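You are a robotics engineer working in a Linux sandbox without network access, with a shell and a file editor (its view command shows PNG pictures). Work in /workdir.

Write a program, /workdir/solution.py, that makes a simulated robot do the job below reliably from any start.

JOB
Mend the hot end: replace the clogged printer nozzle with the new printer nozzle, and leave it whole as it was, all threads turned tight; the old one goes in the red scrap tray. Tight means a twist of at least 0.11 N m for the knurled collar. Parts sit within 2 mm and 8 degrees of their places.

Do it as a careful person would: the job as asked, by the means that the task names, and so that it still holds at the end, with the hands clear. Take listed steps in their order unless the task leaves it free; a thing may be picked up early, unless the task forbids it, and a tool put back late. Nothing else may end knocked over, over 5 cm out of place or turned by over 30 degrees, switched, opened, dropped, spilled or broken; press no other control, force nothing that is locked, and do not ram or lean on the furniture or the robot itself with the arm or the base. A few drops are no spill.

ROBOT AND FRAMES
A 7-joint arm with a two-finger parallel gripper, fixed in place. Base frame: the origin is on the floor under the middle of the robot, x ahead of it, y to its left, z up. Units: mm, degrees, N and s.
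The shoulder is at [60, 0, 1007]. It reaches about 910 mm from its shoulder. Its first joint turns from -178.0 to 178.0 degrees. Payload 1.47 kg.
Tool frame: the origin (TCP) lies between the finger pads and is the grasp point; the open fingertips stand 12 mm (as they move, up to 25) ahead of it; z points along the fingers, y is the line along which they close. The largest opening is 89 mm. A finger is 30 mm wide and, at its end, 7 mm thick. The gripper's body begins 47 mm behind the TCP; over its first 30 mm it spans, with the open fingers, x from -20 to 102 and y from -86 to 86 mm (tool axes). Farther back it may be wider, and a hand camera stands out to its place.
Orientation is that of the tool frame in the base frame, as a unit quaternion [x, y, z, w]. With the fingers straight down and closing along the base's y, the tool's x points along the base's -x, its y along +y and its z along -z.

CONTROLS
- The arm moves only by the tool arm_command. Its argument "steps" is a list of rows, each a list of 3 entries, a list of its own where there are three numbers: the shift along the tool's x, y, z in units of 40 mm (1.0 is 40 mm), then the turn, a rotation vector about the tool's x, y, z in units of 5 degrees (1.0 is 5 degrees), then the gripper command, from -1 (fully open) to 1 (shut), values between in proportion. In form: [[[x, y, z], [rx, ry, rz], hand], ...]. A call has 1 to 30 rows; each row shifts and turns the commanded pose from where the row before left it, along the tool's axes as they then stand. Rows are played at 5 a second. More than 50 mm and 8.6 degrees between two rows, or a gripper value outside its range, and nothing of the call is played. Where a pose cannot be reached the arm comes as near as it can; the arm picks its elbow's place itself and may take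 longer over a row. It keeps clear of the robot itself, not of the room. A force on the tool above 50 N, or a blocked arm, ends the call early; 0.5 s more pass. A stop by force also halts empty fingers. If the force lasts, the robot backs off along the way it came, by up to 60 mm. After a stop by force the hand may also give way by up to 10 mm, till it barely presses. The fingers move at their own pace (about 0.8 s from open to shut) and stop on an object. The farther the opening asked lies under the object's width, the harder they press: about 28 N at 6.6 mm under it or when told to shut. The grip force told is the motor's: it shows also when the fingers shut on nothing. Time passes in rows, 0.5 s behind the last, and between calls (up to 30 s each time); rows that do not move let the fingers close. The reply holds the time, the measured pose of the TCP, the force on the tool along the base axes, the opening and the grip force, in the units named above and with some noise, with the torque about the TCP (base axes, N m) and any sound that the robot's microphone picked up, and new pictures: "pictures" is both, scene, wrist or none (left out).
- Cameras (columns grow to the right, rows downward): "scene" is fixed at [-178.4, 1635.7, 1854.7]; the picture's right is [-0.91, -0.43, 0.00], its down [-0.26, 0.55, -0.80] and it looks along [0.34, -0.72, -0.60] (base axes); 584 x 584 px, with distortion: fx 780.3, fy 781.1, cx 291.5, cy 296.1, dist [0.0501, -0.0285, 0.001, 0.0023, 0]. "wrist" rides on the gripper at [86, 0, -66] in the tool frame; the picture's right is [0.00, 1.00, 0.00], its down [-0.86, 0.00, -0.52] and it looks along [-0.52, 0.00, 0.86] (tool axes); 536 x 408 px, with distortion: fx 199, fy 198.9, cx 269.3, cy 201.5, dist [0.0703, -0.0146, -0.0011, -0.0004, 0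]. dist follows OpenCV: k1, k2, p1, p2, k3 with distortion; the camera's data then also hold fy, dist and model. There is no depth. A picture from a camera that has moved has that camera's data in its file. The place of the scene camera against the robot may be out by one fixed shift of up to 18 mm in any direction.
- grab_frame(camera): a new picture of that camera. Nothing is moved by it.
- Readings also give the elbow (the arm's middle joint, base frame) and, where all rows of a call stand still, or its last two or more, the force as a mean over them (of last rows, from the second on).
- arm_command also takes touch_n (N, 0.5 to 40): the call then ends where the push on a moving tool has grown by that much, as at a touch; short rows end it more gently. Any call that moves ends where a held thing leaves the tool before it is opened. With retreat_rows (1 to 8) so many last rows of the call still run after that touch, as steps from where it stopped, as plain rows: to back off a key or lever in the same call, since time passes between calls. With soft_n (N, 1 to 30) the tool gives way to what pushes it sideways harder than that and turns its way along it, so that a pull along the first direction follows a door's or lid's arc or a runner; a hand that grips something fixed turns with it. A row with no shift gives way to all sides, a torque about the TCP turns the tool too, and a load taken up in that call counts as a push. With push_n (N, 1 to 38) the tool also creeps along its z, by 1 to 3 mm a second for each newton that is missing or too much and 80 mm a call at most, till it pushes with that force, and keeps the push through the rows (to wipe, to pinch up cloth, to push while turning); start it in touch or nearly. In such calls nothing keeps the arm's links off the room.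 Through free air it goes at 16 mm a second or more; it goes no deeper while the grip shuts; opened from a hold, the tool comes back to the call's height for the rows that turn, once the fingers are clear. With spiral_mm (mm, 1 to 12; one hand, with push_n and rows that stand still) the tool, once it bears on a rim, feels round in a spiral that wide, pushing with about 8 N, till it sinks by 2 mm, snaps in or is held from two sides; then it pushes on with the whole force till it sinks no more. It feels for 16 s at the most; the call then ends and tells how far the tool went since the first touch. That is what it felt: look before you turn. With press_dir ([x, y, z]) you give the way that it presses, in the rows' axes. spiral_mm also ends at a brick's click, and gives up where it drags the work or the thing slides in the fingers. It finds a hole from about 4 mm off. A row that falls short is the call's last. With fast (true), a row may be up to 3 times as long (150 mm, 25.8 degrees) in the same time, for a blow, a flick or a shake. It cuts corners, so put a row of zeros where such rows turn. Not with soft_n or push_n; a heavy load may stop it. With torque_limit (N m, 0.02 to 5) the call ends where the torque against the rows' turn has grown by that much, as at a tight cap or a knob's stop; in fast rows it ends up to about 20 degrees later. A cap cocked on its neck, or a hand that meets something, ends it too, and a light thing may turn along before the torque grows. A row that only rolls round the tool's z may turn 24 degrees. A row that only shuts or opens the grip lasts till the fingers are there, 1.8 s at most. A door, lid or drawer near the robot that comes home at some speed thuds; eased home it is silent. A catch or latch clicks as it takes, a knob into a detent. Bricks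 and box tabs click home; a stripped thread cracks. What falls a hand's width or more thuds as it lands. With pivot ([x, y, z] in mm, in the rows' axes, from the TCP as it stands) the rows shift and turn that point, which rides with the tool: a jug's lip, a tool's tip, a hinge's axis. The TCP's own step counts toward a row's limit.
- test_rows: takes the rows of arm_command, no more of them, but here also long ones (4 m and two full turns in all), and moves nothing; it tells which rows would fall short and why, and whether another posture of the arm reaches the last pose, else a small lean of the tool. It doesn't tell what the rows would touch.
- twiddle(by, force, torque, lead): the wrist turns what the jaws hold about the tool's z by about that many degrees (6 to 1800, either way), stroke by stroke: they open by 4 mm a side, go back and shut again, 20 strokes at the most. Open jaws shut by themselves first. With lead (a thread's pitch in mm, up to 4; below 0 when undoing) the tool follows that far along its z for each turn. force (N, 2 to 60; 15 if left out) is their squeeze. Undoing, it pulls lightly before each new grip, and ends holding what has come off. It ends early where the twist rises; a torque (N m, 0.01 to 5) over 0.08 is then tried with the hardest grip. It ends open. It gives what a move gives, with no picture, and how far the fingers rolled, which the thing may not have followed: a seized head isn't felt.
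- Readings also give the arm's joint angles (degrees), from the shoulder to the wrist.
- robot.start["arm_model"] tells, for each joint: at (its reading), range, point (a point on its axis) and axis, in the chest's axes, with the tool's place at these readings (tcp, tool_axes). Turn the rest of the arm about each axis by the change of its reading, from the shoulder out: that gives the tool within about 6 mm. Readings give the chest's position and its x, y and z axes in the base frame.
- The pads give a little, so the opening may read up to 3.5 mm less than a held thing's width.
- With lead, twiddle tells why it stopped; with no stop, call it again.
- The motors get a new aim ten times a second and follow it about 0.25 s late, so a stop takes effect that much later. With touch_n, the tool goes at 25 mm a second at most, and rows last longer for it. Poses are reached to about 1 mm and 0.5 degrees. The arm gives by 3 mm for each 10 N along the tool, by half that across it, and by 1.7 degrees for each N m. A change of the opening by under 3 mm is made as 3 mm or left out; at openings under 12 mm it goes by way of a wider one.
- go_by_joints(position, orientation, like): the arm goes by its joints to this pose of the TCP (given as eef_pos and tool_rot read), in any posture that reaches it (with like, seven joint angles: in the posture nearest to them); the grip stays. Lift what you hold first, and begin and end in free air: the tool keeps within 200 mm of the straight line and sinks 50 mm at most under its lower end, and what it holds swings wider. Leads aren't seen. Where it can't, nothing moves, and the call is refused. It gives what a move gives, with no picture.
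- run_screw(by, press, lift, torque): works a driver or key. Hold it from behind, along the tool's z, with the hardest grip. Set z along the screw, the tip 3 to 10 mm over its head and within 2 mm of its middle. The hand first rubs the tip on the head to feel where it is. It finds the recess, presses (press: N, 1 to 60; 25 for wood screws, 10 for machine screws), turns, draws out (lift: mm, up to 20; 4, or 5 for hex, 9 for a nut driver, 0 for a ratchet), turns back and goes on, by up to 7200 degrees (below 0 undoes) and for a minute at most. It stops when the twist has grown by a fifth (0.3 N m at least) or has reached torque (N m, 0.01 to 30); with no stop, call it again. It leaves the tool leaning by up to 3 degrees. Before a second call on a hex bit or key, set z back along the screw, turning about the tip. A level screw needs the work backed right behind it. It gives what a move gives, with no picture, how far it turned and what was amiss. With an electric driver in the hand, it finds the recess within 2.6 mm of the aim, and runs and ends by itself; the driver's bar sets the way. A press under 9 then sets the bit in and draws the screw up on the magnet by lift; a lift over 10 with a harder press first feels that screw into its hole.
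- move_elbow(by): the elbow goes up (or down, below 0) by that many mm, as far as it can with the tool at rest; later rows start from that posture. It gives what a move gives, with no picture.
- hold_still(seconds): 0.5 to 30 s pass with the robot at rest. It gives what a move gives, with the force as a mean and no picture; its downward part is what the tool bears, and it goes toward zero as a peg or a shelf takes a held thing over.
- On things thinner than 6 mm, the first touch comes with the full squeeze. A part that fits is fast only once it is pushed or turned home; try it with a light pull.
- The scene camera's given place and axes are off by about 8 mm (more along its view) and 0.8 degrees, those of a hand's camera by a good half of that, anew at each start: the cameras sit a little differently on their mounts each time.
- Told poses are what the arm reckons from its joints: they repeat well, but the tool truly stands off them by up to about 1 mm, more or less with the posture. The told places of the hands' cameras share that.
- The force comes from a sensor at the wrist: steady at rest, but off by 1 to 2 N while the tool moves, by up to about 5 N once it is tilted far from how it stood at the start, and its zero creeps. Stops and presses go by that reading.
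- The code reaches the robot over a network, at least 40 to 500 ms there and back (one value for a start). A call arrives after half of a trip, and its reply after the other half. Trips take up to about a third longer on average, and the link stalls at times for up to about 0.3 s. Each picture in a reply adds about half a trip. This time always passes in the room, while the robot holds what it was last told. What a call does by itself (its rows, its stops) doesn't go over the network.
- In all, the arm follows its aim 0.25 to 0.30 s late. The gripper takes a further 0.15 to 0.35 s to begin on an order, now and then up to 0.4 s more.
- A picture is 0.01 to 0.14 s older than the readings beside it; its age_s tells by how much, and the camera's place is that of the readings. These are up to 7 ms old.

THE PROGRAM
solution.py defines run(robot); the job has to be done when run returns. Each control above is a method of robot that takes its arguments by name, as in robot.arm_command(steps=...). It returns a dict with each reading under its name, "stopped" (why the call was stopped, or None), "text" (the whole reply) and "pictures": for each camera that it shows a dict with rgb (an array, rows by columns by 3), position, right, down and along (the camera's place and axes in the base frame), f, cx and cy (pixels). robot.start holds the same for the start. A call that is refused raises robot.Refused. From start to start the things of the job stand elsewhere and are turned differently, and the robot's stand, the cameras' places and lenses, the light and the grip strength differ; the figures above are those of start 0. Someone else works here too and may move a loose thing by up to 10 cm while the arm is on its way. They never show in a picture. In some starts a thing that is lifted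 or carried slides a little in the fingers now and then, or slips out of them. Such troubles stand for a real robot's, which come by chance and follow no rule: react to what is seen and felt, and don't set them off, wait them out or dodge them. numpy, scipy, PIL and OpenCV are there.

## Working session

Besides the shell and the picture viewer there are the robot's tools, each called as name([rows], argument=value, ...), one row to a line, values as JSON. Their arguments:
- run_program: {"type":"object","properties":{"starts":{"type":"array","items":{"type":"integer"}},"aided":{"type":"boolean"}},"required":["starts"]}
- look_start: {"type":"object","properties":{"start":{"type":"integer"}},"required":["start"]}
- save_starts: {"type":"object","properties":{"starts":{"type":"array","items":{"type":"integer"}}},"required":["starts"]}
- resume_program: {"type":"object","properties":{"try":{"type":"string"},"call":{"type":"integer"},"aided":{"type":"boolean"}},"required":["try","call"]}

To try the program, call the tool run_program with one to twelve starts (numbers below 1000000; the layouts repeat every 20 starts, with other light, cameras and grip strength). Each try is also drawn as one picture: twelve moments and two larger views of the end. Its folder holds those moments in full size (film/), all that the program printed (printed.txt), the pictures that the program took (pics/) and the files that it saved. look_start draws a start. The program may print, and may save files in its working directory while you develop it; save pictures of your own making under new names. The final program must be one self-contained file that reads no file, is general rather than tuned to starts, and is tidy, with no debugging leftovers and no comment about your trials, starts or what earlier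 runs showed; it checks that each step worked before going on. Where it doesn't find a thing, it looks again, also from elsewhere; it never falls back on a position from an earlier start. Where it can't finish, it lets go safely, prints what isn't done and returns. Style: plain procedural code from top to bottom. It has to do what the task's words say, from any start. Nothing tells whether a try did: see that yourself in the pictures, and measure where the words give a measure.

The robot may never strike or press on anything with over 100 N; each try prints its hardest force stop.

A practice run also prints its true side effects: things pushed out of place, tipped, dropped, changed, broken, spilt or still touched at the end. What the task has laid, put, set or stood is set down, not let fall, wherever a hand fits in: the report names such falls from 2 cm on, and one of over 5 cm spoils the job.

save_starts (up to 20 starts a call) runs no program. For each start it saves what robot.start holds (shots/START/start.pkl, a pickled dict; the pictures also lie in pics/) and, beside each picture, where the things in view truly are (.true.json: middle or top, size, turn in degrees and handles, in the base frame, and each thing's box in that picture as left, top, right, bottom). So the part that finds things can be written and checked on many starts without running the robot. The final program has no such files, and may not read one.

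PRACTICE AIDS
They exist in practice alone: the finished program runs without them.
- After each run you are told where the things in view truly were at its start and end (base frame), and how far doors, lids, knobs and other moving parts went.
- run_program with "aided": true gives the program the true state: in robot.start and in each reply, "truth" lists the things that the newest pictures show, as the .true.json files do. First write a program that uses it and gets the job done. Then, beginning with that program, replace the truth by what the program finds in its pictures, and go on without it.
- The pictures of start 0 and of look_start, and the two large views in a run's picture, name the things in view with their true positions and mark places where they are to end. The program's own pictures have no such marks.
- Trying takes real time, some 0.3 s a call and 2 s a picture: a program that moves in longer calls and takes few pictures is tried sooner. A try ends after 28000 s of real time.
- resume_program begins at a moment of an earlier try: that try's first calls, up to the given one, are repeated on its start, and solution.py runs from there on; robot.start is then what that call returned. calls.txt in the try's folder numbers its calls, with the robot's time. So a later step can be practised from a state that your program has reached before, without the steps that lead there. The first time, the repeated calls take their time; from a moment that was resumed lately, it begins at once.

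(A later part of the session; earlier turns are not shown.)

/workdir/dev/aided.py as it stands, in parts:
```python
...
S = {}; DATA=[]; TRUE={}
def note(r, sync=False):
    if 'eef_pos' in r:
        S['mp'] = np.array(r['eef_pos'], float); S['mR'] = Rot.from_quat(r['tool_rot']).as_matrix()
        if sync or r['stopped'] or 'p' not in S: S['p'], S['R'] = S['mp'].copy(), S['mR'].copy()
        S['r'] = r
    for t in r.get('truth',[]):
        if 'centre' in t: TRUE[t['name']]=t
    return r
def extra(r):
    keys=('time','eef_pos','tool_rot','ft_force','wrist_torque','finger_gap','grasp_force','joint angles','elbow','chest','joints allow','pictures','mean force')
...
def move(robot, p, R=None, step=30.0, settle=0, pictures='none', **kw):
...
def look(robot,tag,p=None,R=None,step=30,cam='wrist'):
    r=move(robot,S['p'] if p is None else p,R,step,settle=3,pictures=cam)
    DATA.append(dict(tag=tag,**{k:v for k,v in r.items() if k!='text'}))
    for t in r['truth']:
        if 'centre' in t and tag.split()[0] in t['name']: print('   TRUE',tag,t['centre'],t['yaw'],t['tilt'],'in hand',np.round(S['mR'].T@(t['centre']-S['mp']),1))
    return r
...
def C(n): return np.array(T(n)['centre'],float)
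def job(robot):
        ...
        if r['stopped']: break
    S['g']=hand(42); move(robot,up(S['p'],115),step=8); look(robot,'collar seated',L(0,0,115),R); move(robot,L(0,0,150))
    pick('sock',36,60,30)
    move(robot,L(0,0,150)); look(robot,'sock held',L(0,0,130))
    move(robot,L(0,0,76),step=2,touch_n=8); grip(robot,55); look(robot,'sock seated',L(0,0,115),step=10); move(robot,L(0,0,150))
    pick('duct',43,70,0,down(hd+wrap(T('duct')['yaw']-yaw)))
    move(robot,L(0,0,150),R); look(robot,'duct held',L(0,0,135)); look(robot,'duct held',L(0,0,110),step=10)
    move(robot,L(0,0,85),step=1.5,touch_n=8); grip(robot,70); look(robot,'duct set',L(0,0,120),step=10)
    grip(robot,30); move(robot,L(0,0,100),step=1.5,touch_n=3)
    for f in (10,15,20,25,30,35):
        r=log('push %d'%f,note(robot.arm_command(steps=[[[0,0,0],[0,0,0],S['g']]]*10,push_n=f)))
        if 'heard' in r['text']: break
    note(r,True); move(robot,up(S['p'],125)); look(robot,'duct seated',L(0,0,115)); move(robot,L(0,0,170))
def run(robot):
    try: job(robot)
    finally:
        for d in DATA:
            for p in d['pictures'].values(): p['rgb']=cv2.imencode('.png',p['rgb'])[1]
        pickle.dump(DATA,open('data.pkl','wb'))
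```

run_program(starts=[0,4], aided=true)

```text
start 0: the program ran to its end; ended at 442 s after 148 calls; force stops 0; side effects: none; picture: runs/009_start0/film.png
truly, at the start (base frame, mm): new printer nozzle middle [347.0, 767.0, 756.0], turned -55.0 degrees; blue silicone sock middle [460.0, 400.0, 791.0], turned -90.0 degrees; orange cooling duct middle [460.0, 400.0, 798.0], turned -90.0 degrees; clogged printer nozzle middle [460.0, 400.0, 793.0], turned -90.0 degrees; red scrap tray top [407.0, 117.0, 734.0], turned -99.0 degrees; red scrap tray middle [407.0, 117.0, 741.0], turned -99.0 degrees
truly, at the end (base frame, mm): new printer nozzle middle [460.0, 400.0, 793.0], turned -37.0 degrees; blue silicone sock middle [460.0, 401.0, 787.0], turned -90.0 degrees; knurled collar middle [396.0, 298.0, 744.0], turned -90.0 degrees; orange cooling duct middle [460.0, 400.0, 798.0], turned -90.0 degrees; clogged printer nozzle middle [408.0, 117.0, 760.0], turned -90.0 degrees; red scrap tray top [407.0, 117.0, 734.0], turned -99.0 degrees; hot end leaflet middle [630.0, 634.0, 850.0], turned -92.0 degrees; nozzle stand middle [470.0, 660.0, 748.0], turned -90.0 degrees; control unit leaflet middle [681.0, 215.0, 863.0], turned 90.0 degrees; red scrap tray middle [407.0, 117.0, 741.0], turned -99.0 degrees
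ip 0 [426.4, 519.4, 772.8] hd -89.8 j7 -25.2 F [-0.4, -0.5, 0.1] gap 47.5 27.8 t 402.0
move [427. 520. 773.] [426.5, 519.4, 772.8] hd -89.8 j7 -25.2 F [-0.4, -0.3, 0.1] gap 47.5 27.8 t 403.7
   TRUE duct gripped [427.0, 519.0, 748.0] -90.0 0 in hand [-0.3  0.4 24.8]
move [427. 520. 880.] [426.7, 520.3, 879.5] hd -89.8 j7 -27.0 F [-0.3, -0.1, -0.1] gap 47.5 27.5 t 406.3
   TRUE duct held [428.0, 520.0, 854.0] -90.0 0 in hand [-0.2  1.2 25.5]
move [460. 400. 880.] [459.0, 400.4, 880.2] hd -89.7 j7 -37.9 F [-0.2, -0.6, -0.1] gap 47.5 27.4 t 408.5
move [460. 400. 865.] [459.9, 399.8, 864.5] hd -89.8 j7 -37.5 F [-0.2, -0.3, -0.3] gap 47.5 27.9 t 410.3
   TRUE duct held [461.0, 400.0, 839.0] -90.0 0 in hand [ 0.3  1.  25.5]
move [460. 400. 840.] [459.4, 400.2, 839.6] hd -89.8 j7 -36.7 F [-0.4, -0.4, -0.2] gap 47.5 27.5 t 412.7
   TRUE duct held [460.0, 400.0, 814.0] -90.0 0 in hand [-0.1  0.5 25.6]
move [460. 400. 815.] [459.7, 399.9, 830.1] hd -89.8 j7 -36.5 F [-0.6, -0.4, -0.3] gap 47.5 27.6 t 416.0 stopped in row 11: the force on the tool changed by as much as was asked; the commanded po
grip 70 [459.7, 399.9, 830.3] hd -89.8 j7 -36.5 F [-0.5, -0.2, -0.2] gap 69.6 0.1 t 417.8
move [460. 400. 850.] [460.1, 400.2, 850.3] hd -89.8 j7 -37.1 F [-0.5, -0.2, 0.0] gap 69.6 0.2 t 419.8
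   TRUE duct set [460.0, 400.0, 799.0] -90.0 0 in hand [-0.1 -0.2 51.3]
grip 30 [460.1, 400.2, 850.2] hd -89.8 j7 -37.1 F [-0.3, -0.4, -0.4] gap 29.5 0.1 t 421.8
move [460. 400. 830.] [459.9, 400.0, 840.9] hd -89.8 j7 -36.8 F [-0.5, -0.5, 0.5] gap 29.5 0.3 t 424.6 stopped in row 9: the force on the tool changed by as much as was asked; the commanded pos
push 10 [460.6, 400.5, 840.9] hd -89.8 j7 -36.8 F [-2.7, -3.7, 11.3] gap 30.5 1.8 t 427.8
push 15 [460.7, 400.5, 840.8] hd -89.8 j7 -36.8 F [-4.3, -5.2, 14.9] gap 30.5 2.2 t 430.7
push 20 [460.9, 400.5, 840.7] hd -89.8 j7 -36.9 F [-5.8, -7.2, 20.0] gap 30.7 3.4 t 433.7
push 25 [462.7, 401.6, 839.8] hd -89.8 j7 -37.0 F [-4.6, -7.1, 26.0] gap 28.8 0.8 t 437.4 heard: snap
move [462.7 401.6 855. ] [460.1, 401.6, 839.8] hd -89.8 j7 -37.1 F [-0.3, 0.7, 2.7] gap 31.7 0.6 t 438.4 stopped in row 1: the held thing left the tool; the commanded pose is now the measured one
move [460. 400. 845.] [459.9, 399.5, 844.8] hd -89.8 j7 -37.3 F [-0.5, -0.3, 0.0] gap 30.5 0.0 t 440.2
   TRUE duct seated [460.0, 400.0, 798.0] -90.0 0 in hand [ 0.4  0.3 46.8]
move [460. 400. 900.] [459.5, 399.5, 899.9] hd -89.8 j7 -38.7 F [-0.1, -0.4, 0.2] gap 30.5 0.1 t 441.9

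start 4: the program ran to its end; ended at 471 s after 149 calls; force stops 0; side effects: none; picture: runs/009_start4/film.png
truly, at the start (base frame, mm): new printer nozzle middle [488.0, 504.0, 756.0], turned 48.0 degrees; blue silicone sock middle [560.0, 350.0, 791.0], turned -90.0 degrees; orange cooling duct middle [560.0, 350.0, 798.0], turned -90.0 degrees; clogged printer nozzle middle [560.0, 350.0, 793.0], turned -90.0 degrees; red scrap tray top [571.0, 141.0, 734.0], turned -112.0 degrees; skate bearing middle [570.0, -202.0, 750.0], turned -146.0 degrees; yellow axle pin middle [461.0, -224.0, 745.0], turned -90.0 degrees; skate bearing middle [570.0, -248.0, 750.0], turned -146.0 degrees; yellow axle pin middle [461.0, -270.0, 745.0], turned -90.0 degrees; bearing stand middle [570.0, -270.0, 741.0], turned -90.0 degrees; skate bearing middle [570.0, -294.0, 750.0], turned -147.0 degrees; pin board middle [460.0, -270.0, 736.0], turned -90.0 degrees; red scrap tray middle [571.0, 141.0, 741.0], turned -112.0 degrees; turntable leaflet middle [779.0, -265.0, 863.0], turned -90.0 degrees; yellow axle pin middle [461.0, -316.0, 745.0], turned -90.0 degrees; skate bearing middle [570.0, -338.0, 751.0], turned -90.0 degrees
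truly, at the end (base frame, mm): new printer nozzle middle [560.0, 350.0, 793.0], turned 46.0 degrees; blue silicone sock middle [560.0, 350.0, 791.0], turned -90.0 degrees; orange cooling duct middle [560.0, 350.0, 798.0], turned -90.0 degrees; clogged printer nozzle middle [572.0, 141.0, 760.0], turned -90.0 degrees; red scrap tray top [571.0, 141.0, 734.0], turned -112.0 degrees; red scrap tray middle [571.0, 141.0, 741.0], turned -112.0 degrees; nozzle stand middle [570.0, 610.0, 748.0], turned -90.0 degrees; control unit leaflet middle [781.0, 165.0, 863.0], turned 90.0 degrees; hot end leaflet middle [817.0, 572.0, 850.0], turned -91.0 degrees
d -90.2 j7 -80.0 F [-0.1, 0.1, -0.5] gap 70.0 0.1 t 433.5
   TRUE duct lying [436.0, 351.0, 748.0] -90.0 0 in hand [ 0.4  0.2 24.3]
grip 0 [435.7, 350.6, 772.5] hd -90.2 j7 -80.0 F [-0.2, 0.2, -0.5] gap 47.6 27.7 t 435.7
move [436. 351. 773.] [435.7, 350.6, 772.5] hd -90.2 j7 -80.0 F [-0.1, 0.3, -0.4] gap 47.6 28.2 t 437.2
   TRUE duct gripped [436.0, 350.0, 748.0] -90.0 0 in hand [-0.6  0.2 24.5]
move [436. 351. 880.] [435.6, 350.7, 879.6] hd -90.2 j7 -73.4 F [-0.2, 0.2, -0.7] gap 47.6 27.9 t 439.5
   TRUE duct held [436.0, 350.0, 855.0] -90.0 0 in hand [-0.7  0.3 24.6]
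move [560. 350. 880.] [559.9, 349.3, 879.8] hd -90.2 j7 -79.2 F [0.3, -0.1, -0.8] gap 47.6 27.4 t 441.6
move [560. 350. 865.] [560.0, 349.5, 865.2] hd -90.2 j7 -79.7 F [-0.2, 0.2, -0.7] gap 47.6 27.8 t 443.1
   TRUE duct held [560.0, 349.0, 840.0] -90.0 0 in hand [-0.5 -0.1 25.2]
move [560. 350. 840.] [559.4, 349.1, 840.3] hd -90.2 j7 -80.6 F [-0.2, -0.1, -0.6] gap 47.6 27.7 t 445.2
   TRUE duct held [560.0, 349.0, 815.0] -90.0 0 in hand [-0.1  0.5 25.3]
move [560. 350. 815.] [560.2, 349.8, 823.9] hd -90.2 j7 -81.2 F [-0.3, -0.1, 0.2] gap 47.6 27.9 t 449.1 stopped in row 16: the force on the tool changed by as much as was asked; the commanded po
grip 70 [560.2, 349.8, 824.0] hd -90.2 j7 -81.1 F [-0.2, -0.1, -0.2] gap 69.7 0.0 t 450.7
move [560. 350. 850.] [559.5, 349.6, 850.2] hd -90.2 j7 -80.4 F [-0.1, 0.0, -0.6] gap 69.7 0.1 t 452.7
   TRUE duct set [560.0, 350.0, 799.0] -90.0 0 in hand [ 0.4  0.4 51.2]
grip 30 [559.5, 349.6, 850.1] hd -90.2 j7 -80.4 F [-0.3, 0.0, -0.6] gap 29.7 0.0 t 454.7
move [560. 350. 830.] [559.6, 349.7, 841.3] hd -90.2 j7 -80.6 F [-0.2, -0.2, 0.3] gap 29.7 0.1 t 457.3 stopped in row 9: the force on the tool changed by as much as was asked; the commanded pos
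push 10 [560.1, 349.8, 841.2] hd -90.2 j7 -80.6 F [-4.3, -2.0, 9.6] gap 30.5 1.6 t 460.0
push 15 [561.2, 349.8, 841.0] hd -90.2 j7 -80.7 F [-3.7, -1.5, 16.0] gap 30.8 1.3 t 463.3
push 20 [561.6, 350.0, 837.9] hd -90.1 j7 -80.9 F [-3.8, -0.9, 16.9] gap 40.9 4.0 t 466.9 heard: snap
  OFF [ -1.4  -0.5 -11.8]
move [561.6 350.  855. ] [560.2, 349.5, 843.2] hd -90.2 j7 -80.6 F [-0.1, 0.1, -0.5] gap 30.0 0.1 t 468.4
move [560. 350. 845.] [559.3, 348.7, 840.2] hd -90.2 j7 -80.8 F [-1.8, -1.8, 10.2] gap 30.5 0.6 t 469.9
   TRUE duct seated [560.0, 350.0, 798.0] -90.0 0 in hand [ 1.3  0.6 42.2]
  OFF [ -1.6  -0.4 -11.7]
move [560. 350. 900.] [558.4, 349.6, 888.3] hd -90.2 j7 -79.2 F [0.4, 0.2, -0.8] gap 30.0 0.0 t 471.2
```

```bash
cd /workdir; ls runs/009_start0; grep -n "TRUE\|heard\|stopped\|OFF\|^tw" runs/009_start0/printed.txt | cut -c1-175 | sed 's/stopped in row \([0-9]*\): the force on.*/touch/' | head -90
```

```text
calls.txt
data.pkl
film
film.png
pics
printed.txt
solution.py
16:   TRUE duct seated [460.0, 400.0, 798.0] -90.0 0 in hand [ 0.6 -0.4 25.9]
19:   TRUE duct gripped [460.0, 400.0, 798.0] -90.0 0 in hand [ 0.4  0.8 26.1]
25:move [460. 400. 832.] [460.6, 399.4, 833.2] hd -90.0 j7 -47.0 F [-0.1, 0.1, -0.3] gap 48.0 27.7 t 58.7 heard: pop
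28:   TRUE duct held [461.0, 400.0, 854.0] -90.0 0 in hand [ 0.3  0.9 26.5]
30:   TRUE duct held [426.0, 520.0, 854.0] -90.0 0 in hand [ 0.3  0.6 26.7]
32:   TRUE duct held [427.0, 520.0, 758.0] -90.0 0 in hand [ 0.7  1.4 25.8]
33:move [425. 520. 765.] [425.7, 519.4, 774.1] hd -90.2 j7 -36.4 F [-0.2, -0.1, 0.1] gap 48.0 27.3 t 71.2 touch
36:   TRUE duct laid [427.0, 520.0, 748.0] -90.0 0 in hand [-0.4  1.2 54.8]
41:   TRUE sock seated [460.0, 400.0, 791.0] -90.0 0 in hand [ 0.2 -0.3 54.2]
43:   TRUE sock seated [460.0, 400.0, 791.0] -90.0 0 in hand [ 0.1  0.4 21.5]
46:   TRUE sock gripped [461.0, 400.0, 791.0] -90.0 0 in hand [ 0.4  1.4 21.5]
49:   TRUE sock held [461.0, 400.0, 858.0] -90.0 0 in hand [ 0.7  1.2 21.8]
51:   TRUE sock held [336.0, 400.0, 858.0] -90.0 0 in hand [-0.1  1.  22. ]
53:   TRUE sock held [336.0, 400.0, 754.0] -90.0 0 in hand [ 0.7  1.  21.8]
54:move [335. 400. 758.] [335.0, 399.2, 766.4] hd -90.0 j7 -35.2 F [-0.1, -0.3, 0.4] gap 36.0 21.8 t 102.6 touch
57:   TRUE sock laid [336.0, 400.0, 744.0] -90.0 0 in hand [ 0.5  0.7 52.1]
62:   TRUE collar seated [460.0, 400.0, 796.0] -90.0 0 in hand [ 1.4 -0.  48.7]
64:   TRUE collar seated [460.0, 400.0, 796.0] -90.0 0 in hand [ 1.  -0.2 21.9]
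65:tw [459.1, 400.9, 820.9] hd 50.6 j7 -166.9 F [-0.2, -0.2, -0.1] gap 42.0 0.1 t 184.2 fingers rolled: -860.0 strokes: 6
66:tw [459.1, 400.9, 826.6] hd 50.4 j7 -165.3 F [-0.1, 0.0, -0.7] gap 28.1 28.2 t 216.0 fingers rolled: -360.0 strokes: 3 stopped: it has come off its thread and is still held
68:   TRUE collar gripped [460.0, 400.0, 804.0] 50.0 1 in hand [ 0.2 -1.5 22.5]
72:   TRUE collar held [461.0, 397.0, 858.0] -90.0 1 in hand [-2.1  1.  22. ]
74:   TRUE collar held [386.0, 298.0, 857.0] -95.0 1 in hand [-0.9  0.6 23.2]
76:   TRUE collar held [386.0, 297.0, 746.0] -95.0 1 in hand [-1.8  0.4 22.5]
77:move [385. 300. 750.] [385.0, 299.2, 759.5] hd -89.8 j7 -37.4 F [-0.2, 0.1, 0.1] gap 28.1 28.2 t 235.1 touch
80:   TRUE collar laid [386.0, 298.0, 736.0] -95.0 0 in hand [-1.   1.1 51.7]
85:   TRUE clogged seated [460.0, 400.0, 793.0] -90.0 0 in hand [ 1.  -0.5 56.7]
87:   TRUE clogged seated [460.0, 400.0, 793.0] -90.0 0 in hand [ 1.1  0.4 32.8]
90:   TRUE clogged gripped [460.0, 400.0, 793.0] -90.0 1 in hand [ 1.   0.5 32.9]
92:   TRUE clogged held [461.0, 400.0, 837.0] -90.0 1 in hand [ 1.1  0.8 32.9]
94:   TRUE tray [407.0, 117.0, 741.0] -99.0 0 in hand [  0.8  -1.3 139. ]
96:   TRUE clogged held [408.0, 117.0, 847.0] -90.0 1 in hand [ 0.6 -0.  33. ]
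98:   TRUE clogged held [408.0, 117.0, 847.0] -90.0 0 in hand [ 0.6 -0.  33. ]
100:   TRUE clogged held [408.0, 117.0, 771.0] -90.0 0 in hand [ 1.1  0.5 32.9]
101:move [407. 117. 786.] [407.9, 116.1, 793.8] hd -89.8 j7 -71.5 F [-0.5, 0.0, 0.4] gap 12.0 27.0 t 270.1 touch
104:   TRUE clogged laid [408.0, 117.0, 760.0] -90.0 0 in hand [ 1.1 -0.1 64.4]
111:   TRUE new lying [347.0, 767.0, 756.0] -55.0 0 in hand [-40.8  -0.1  85.1]
113:   TRUE new lying [347.0, 767.0, 756.0] -55.0 0 in hand [-23.2   0.4  60.5]
115:   TRUE new lying [347.0, 767.0, 756.0] -55.0 0 in hand [-5.9  0.4 35.9]
118:   TRUE new gripped [348.0, 767.0, 757.0] -55.0 2 in hand [-5.1  1.3 35.4]
120:   TRUE new held [348.0, 766.0, 848.0] -55.0 2 in hand [-6.4  1.4 35.6]
124:   TRUE new held [460.0, 399.0, 847.0] -37.0 2 in hand [-7.1 -0.2 35.5]
126:   TRUE new held [461.0, 399.0, 828.0] -37.0 2 in hand [-6.9  0.7 34.9]
128:move [459.  386.7 818.4] [459.8, 385.8, 825.6] hd -89.8 j7 -91.2 F [-0.6, -1.1, 1.1] gap 12.0 27.9 t 315.2 touch
131:   TRUE new seated [460.0, 400.0, 793.0] -37.0 0 in hand [-21.    1.2  55.2]
136:   TRUE collar lying [386.0, 298.0, 736.0] -95.0 0 in hand [ 0.4  0.1 81.8]
138:   TRUE collar lying [386.0, 298.0, 736.0] -95.0 0 in hand [ 0.8  0.1 51.4]
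140:   TRUE collar lying [386.0, 298.0, 736.0] -95.0 0 in hand [ 0.7  0.2 21.8]
143:   TRUE collar gripped [387.0, 298.0, 737.0] -95.0 0 in hand [ 0.7  1.1 20.8]
144:move [386. 298. 880.] [386.0, 296.8, 871.1] hd -89.8 j7 -47.3 F [-0.3, -0.3, -0.3] gap 0.0 15.6 t 338.4 stopped in row 5: the held thing left the tool; the commanded pose 
145:   TRUE collar held [396.0, 298.0, 744.0] -90.0 90 in hand [  0.8  10.  127.1]
148:   TRUE collar held [396.0, 298.0, 744.0] -90.0 90 in hand [-102.2  -63.8  101.6]
149:move [460. 400. 812.] [460.0, 400.1, 842.8] hd -89.8 j7 -37.8 F [-0.4, -0.5, 0.6] gap 0.0 16.3 t 344.9 touch
151:   TRUE collar set [396.0, 298.0, 744.0] -90.0 90 in hand [-102.4  -64.1   98.5]
152:tw [460.0, 400.2, 842.8] hd -89.8 j7 -37.8 F [-0.2, -0.4, 0.2] gap 0.0 15.9 t 349.4 fingers rolled: 0.0 strokes: 0 stopped: the jaws are shut, and hold nothing
159:   TRUE sock lying [336.0, 400.0, 744.0] -90.0 0 in hand [ 0.1  0.3 82. ]
161:   TRUE sock lying [336.0, 400.0, 744.0] -90.0 0 in hand [-0.   0.  51.8]
163:   TRUE sock lying [336.0, 400.0, 744.0] -90.0 0 in hand [ 0.2  0.  21.2]
164:grip 30 [336.2, 399.5, 765.7] hd -89.8 j7 -23.7 F [-0.2, -0.3, 0.2] gap 31.7 6.0 t 367.8 stopped in row 1: the held thing left the tool; the commanded pose is now the meas
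165:move [336.2 399.5 765.7] [336.4, 399.6, 766.3] hd -89.8 j7 -23.8 F [-0.2, -0.3, 0.2] gap 31.2 3.5 t 369.0 stopped in row 3: the held thing left the tool; the commanded pos
166:   TRUE sock gripped [337.0, 400.0, 745.0] -90.0 0 in hand [ 0.5  0.5 21.3]
168:   TRUE sock held [337.0, 399.0, 858.0] -90.0 0 in hand [-0.2  0.6 22. ]
171:   TRUE sock held [460.0, 400.0, 838.0] -90.0 0 in hand [ 0.2  0.5 21.9]
175:   TRUE sock seated [460.0, 401.0, 787.0] -90.0 0 in hand [ 1.  -0.1 57.5]
180:   TRUE duct lying [427.0, 520.0, 748.0] -90.0 0 in hand [ 0.2  0.3 84.7]
182:   TRUE duct lying [427.0, 520.0, 748.0] -90.0 0 in hand [ 0.2  0.2 54.2]
184:   TRUE duct lying [427.0, 520.0, 748.0] -90.0 0 in hand [ 0.3 -0.3 24.6]
187:   TRUE duct gripped [427.0, 519.0, 748.0] -90.0 0 in hand [-0.3  0.4 24.8]
189:   TRUE duct held [428.0, 520.0, 854.0] -90.0 0 in hand [-0.2  1.2 25.5]
192:   TRUE duct held [461.0, 400.0, 839.0] -90.0 0 in hand [ 0.3  1.  25.5]
194:   TRUE duct held [460.0, 400.0, 814.0] -90.0 0 in hand [-0.1  0.5 25.6]
195:move [460. 400. 815.] [459.7, 399.9, 830.1] hd -89.8 j7 -36.5 F [-0.6, -0.4, -0.3] gap 47.5 27.6 t 416.0 touch
198:   TRUE duct set [460.0, 400.0, 799.0] -90.0 0 in hand [-0.1 -0.2 51.3]
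200:move [460. 400. 830.] [459.9, 400.0, 840.9] hd -89.8 j7 -36.8 F [-0.5, -0.5, 0.5] gap 29.5 0.3 t 424.6 touch
204:push 25 [462.7, 401.6, 839.8] hd -89.8 j7 -37.0 F [-4.6, -7.1, 26.0] gap 28.8 0.8 t 437.4 heard: snap
205:move [462.7 401.6 855. ] [460.1, 401.6, 839.8] hd -89.8 j7 -37.1 F [-0.3, 0.7, 2.7] gap 31.7 0.6 t 438.4 stopped in row 1: the held thing left the tool; the commanded pose
207:   TRUE duct seated [460.0, 400.0, 798.0] -90.0 0 in hand [ 0.4  0.3 46.8]
```

```bash
cd /workdir; python3 - <<'E'
s=open('dev/aided.py').read()
a=s.index("    grip(robot,30); move(robot,L(0,0,100)"); b=s.index("def run(robot)")
s=s[:a]+'''    grip(robot,21); move(robot,L(0,0,100),step=1.5,touch_n=3)
    f0=np.array(S['r']['ft_force']); r=S['r']; inw=-(H-[60,0,730])/np.linalg.norm(H-[60,0,730])
    for i in range(20):
        f=np.array(r['ft_force'])-f0
        r=move(robot,S['p']+[f[0]/8,f[1]/8,-1.5]+0.3*inw,settle=2)
        if 'heard' in r['text'] or r['ft_force'][2]>38: break
    move(robot,up(S['p'],125)); look(robot,'duct seated',L(0,0,115)); move(robot,L(0,0,170))
'''+s[b:]
s=s.replace("""    return r
def grip(""","""    if tag.endswith('held') and r['finger_gap']<2 or tag.endswith('held') and r['grasp_force']<1.5:
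        print('LOST',tag); n=tag.split()[0]; grip(robot,60)
        move(robot,np.r_[S['p'][:2],900]); look(robot,n+' lost',cam='both')
        look(robot,n+' lost',np.r_[C(n)[:2],870]); raise KeyError('lost')
    return r
def grip(""")
s=s.replace("    finally:","    except KeyError as e: print(e)\n    finally:")
open('dev/aided.py','w').write(s)
E
cp dev/aided.py solution.py
cat > dev/summ.py <<'E'
import sys,re
for d in sys.argv[1:]:
    L=open(d+'/printed.txt').read().split('\n'); print('==',d); prev=''; last={}
    for i,l in enumerate(L):
        s=re.sub(r' hd \S+ j7 \S+','',l)
        if 'heard' in l: print('  before:',re.sub(r'.* F ','F ',prev)[:60],'|',re.sub(r'.* F ','F ',s)[:90])
        elif 'left the tool' in l or 'OFF' in l or 'LOST' in l or l.startswith('tw') or ('stopped' in l and 'changed by' not in l): print('  ',s[:170])
        m=re.match(r'\s+TRUE (\w+) (\w+) \[(.*?)\] (\S+) (\S+) in hand \[(.*)\]',l)
        if m:
            v=[float(x) for x in m[6].split()]; c=[float(x) for x in m[3].split(',')]
            if m[2]=='held' and m[1] in last and (max(abs(a-b) for a,b in zip(v,last[m[1]]))>2 or float(m[5])>3): print('   SLID',last[m[1]],l.strip())
            if m[2] in('held','gripped'): last[m[1]]=v
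            if m[2]=='lost': print(l)
            if m[2] in('lying','laid') or m[1]=='tray':
                k=m[1]+'pos'
                if k in last and max(abs(a-b) for a,b in zip(c,last[k]))>3: print('   MOVED',last[k],l.strip())
                last[k]=c
        else: prev=s
E
```

```text
(no output)
```

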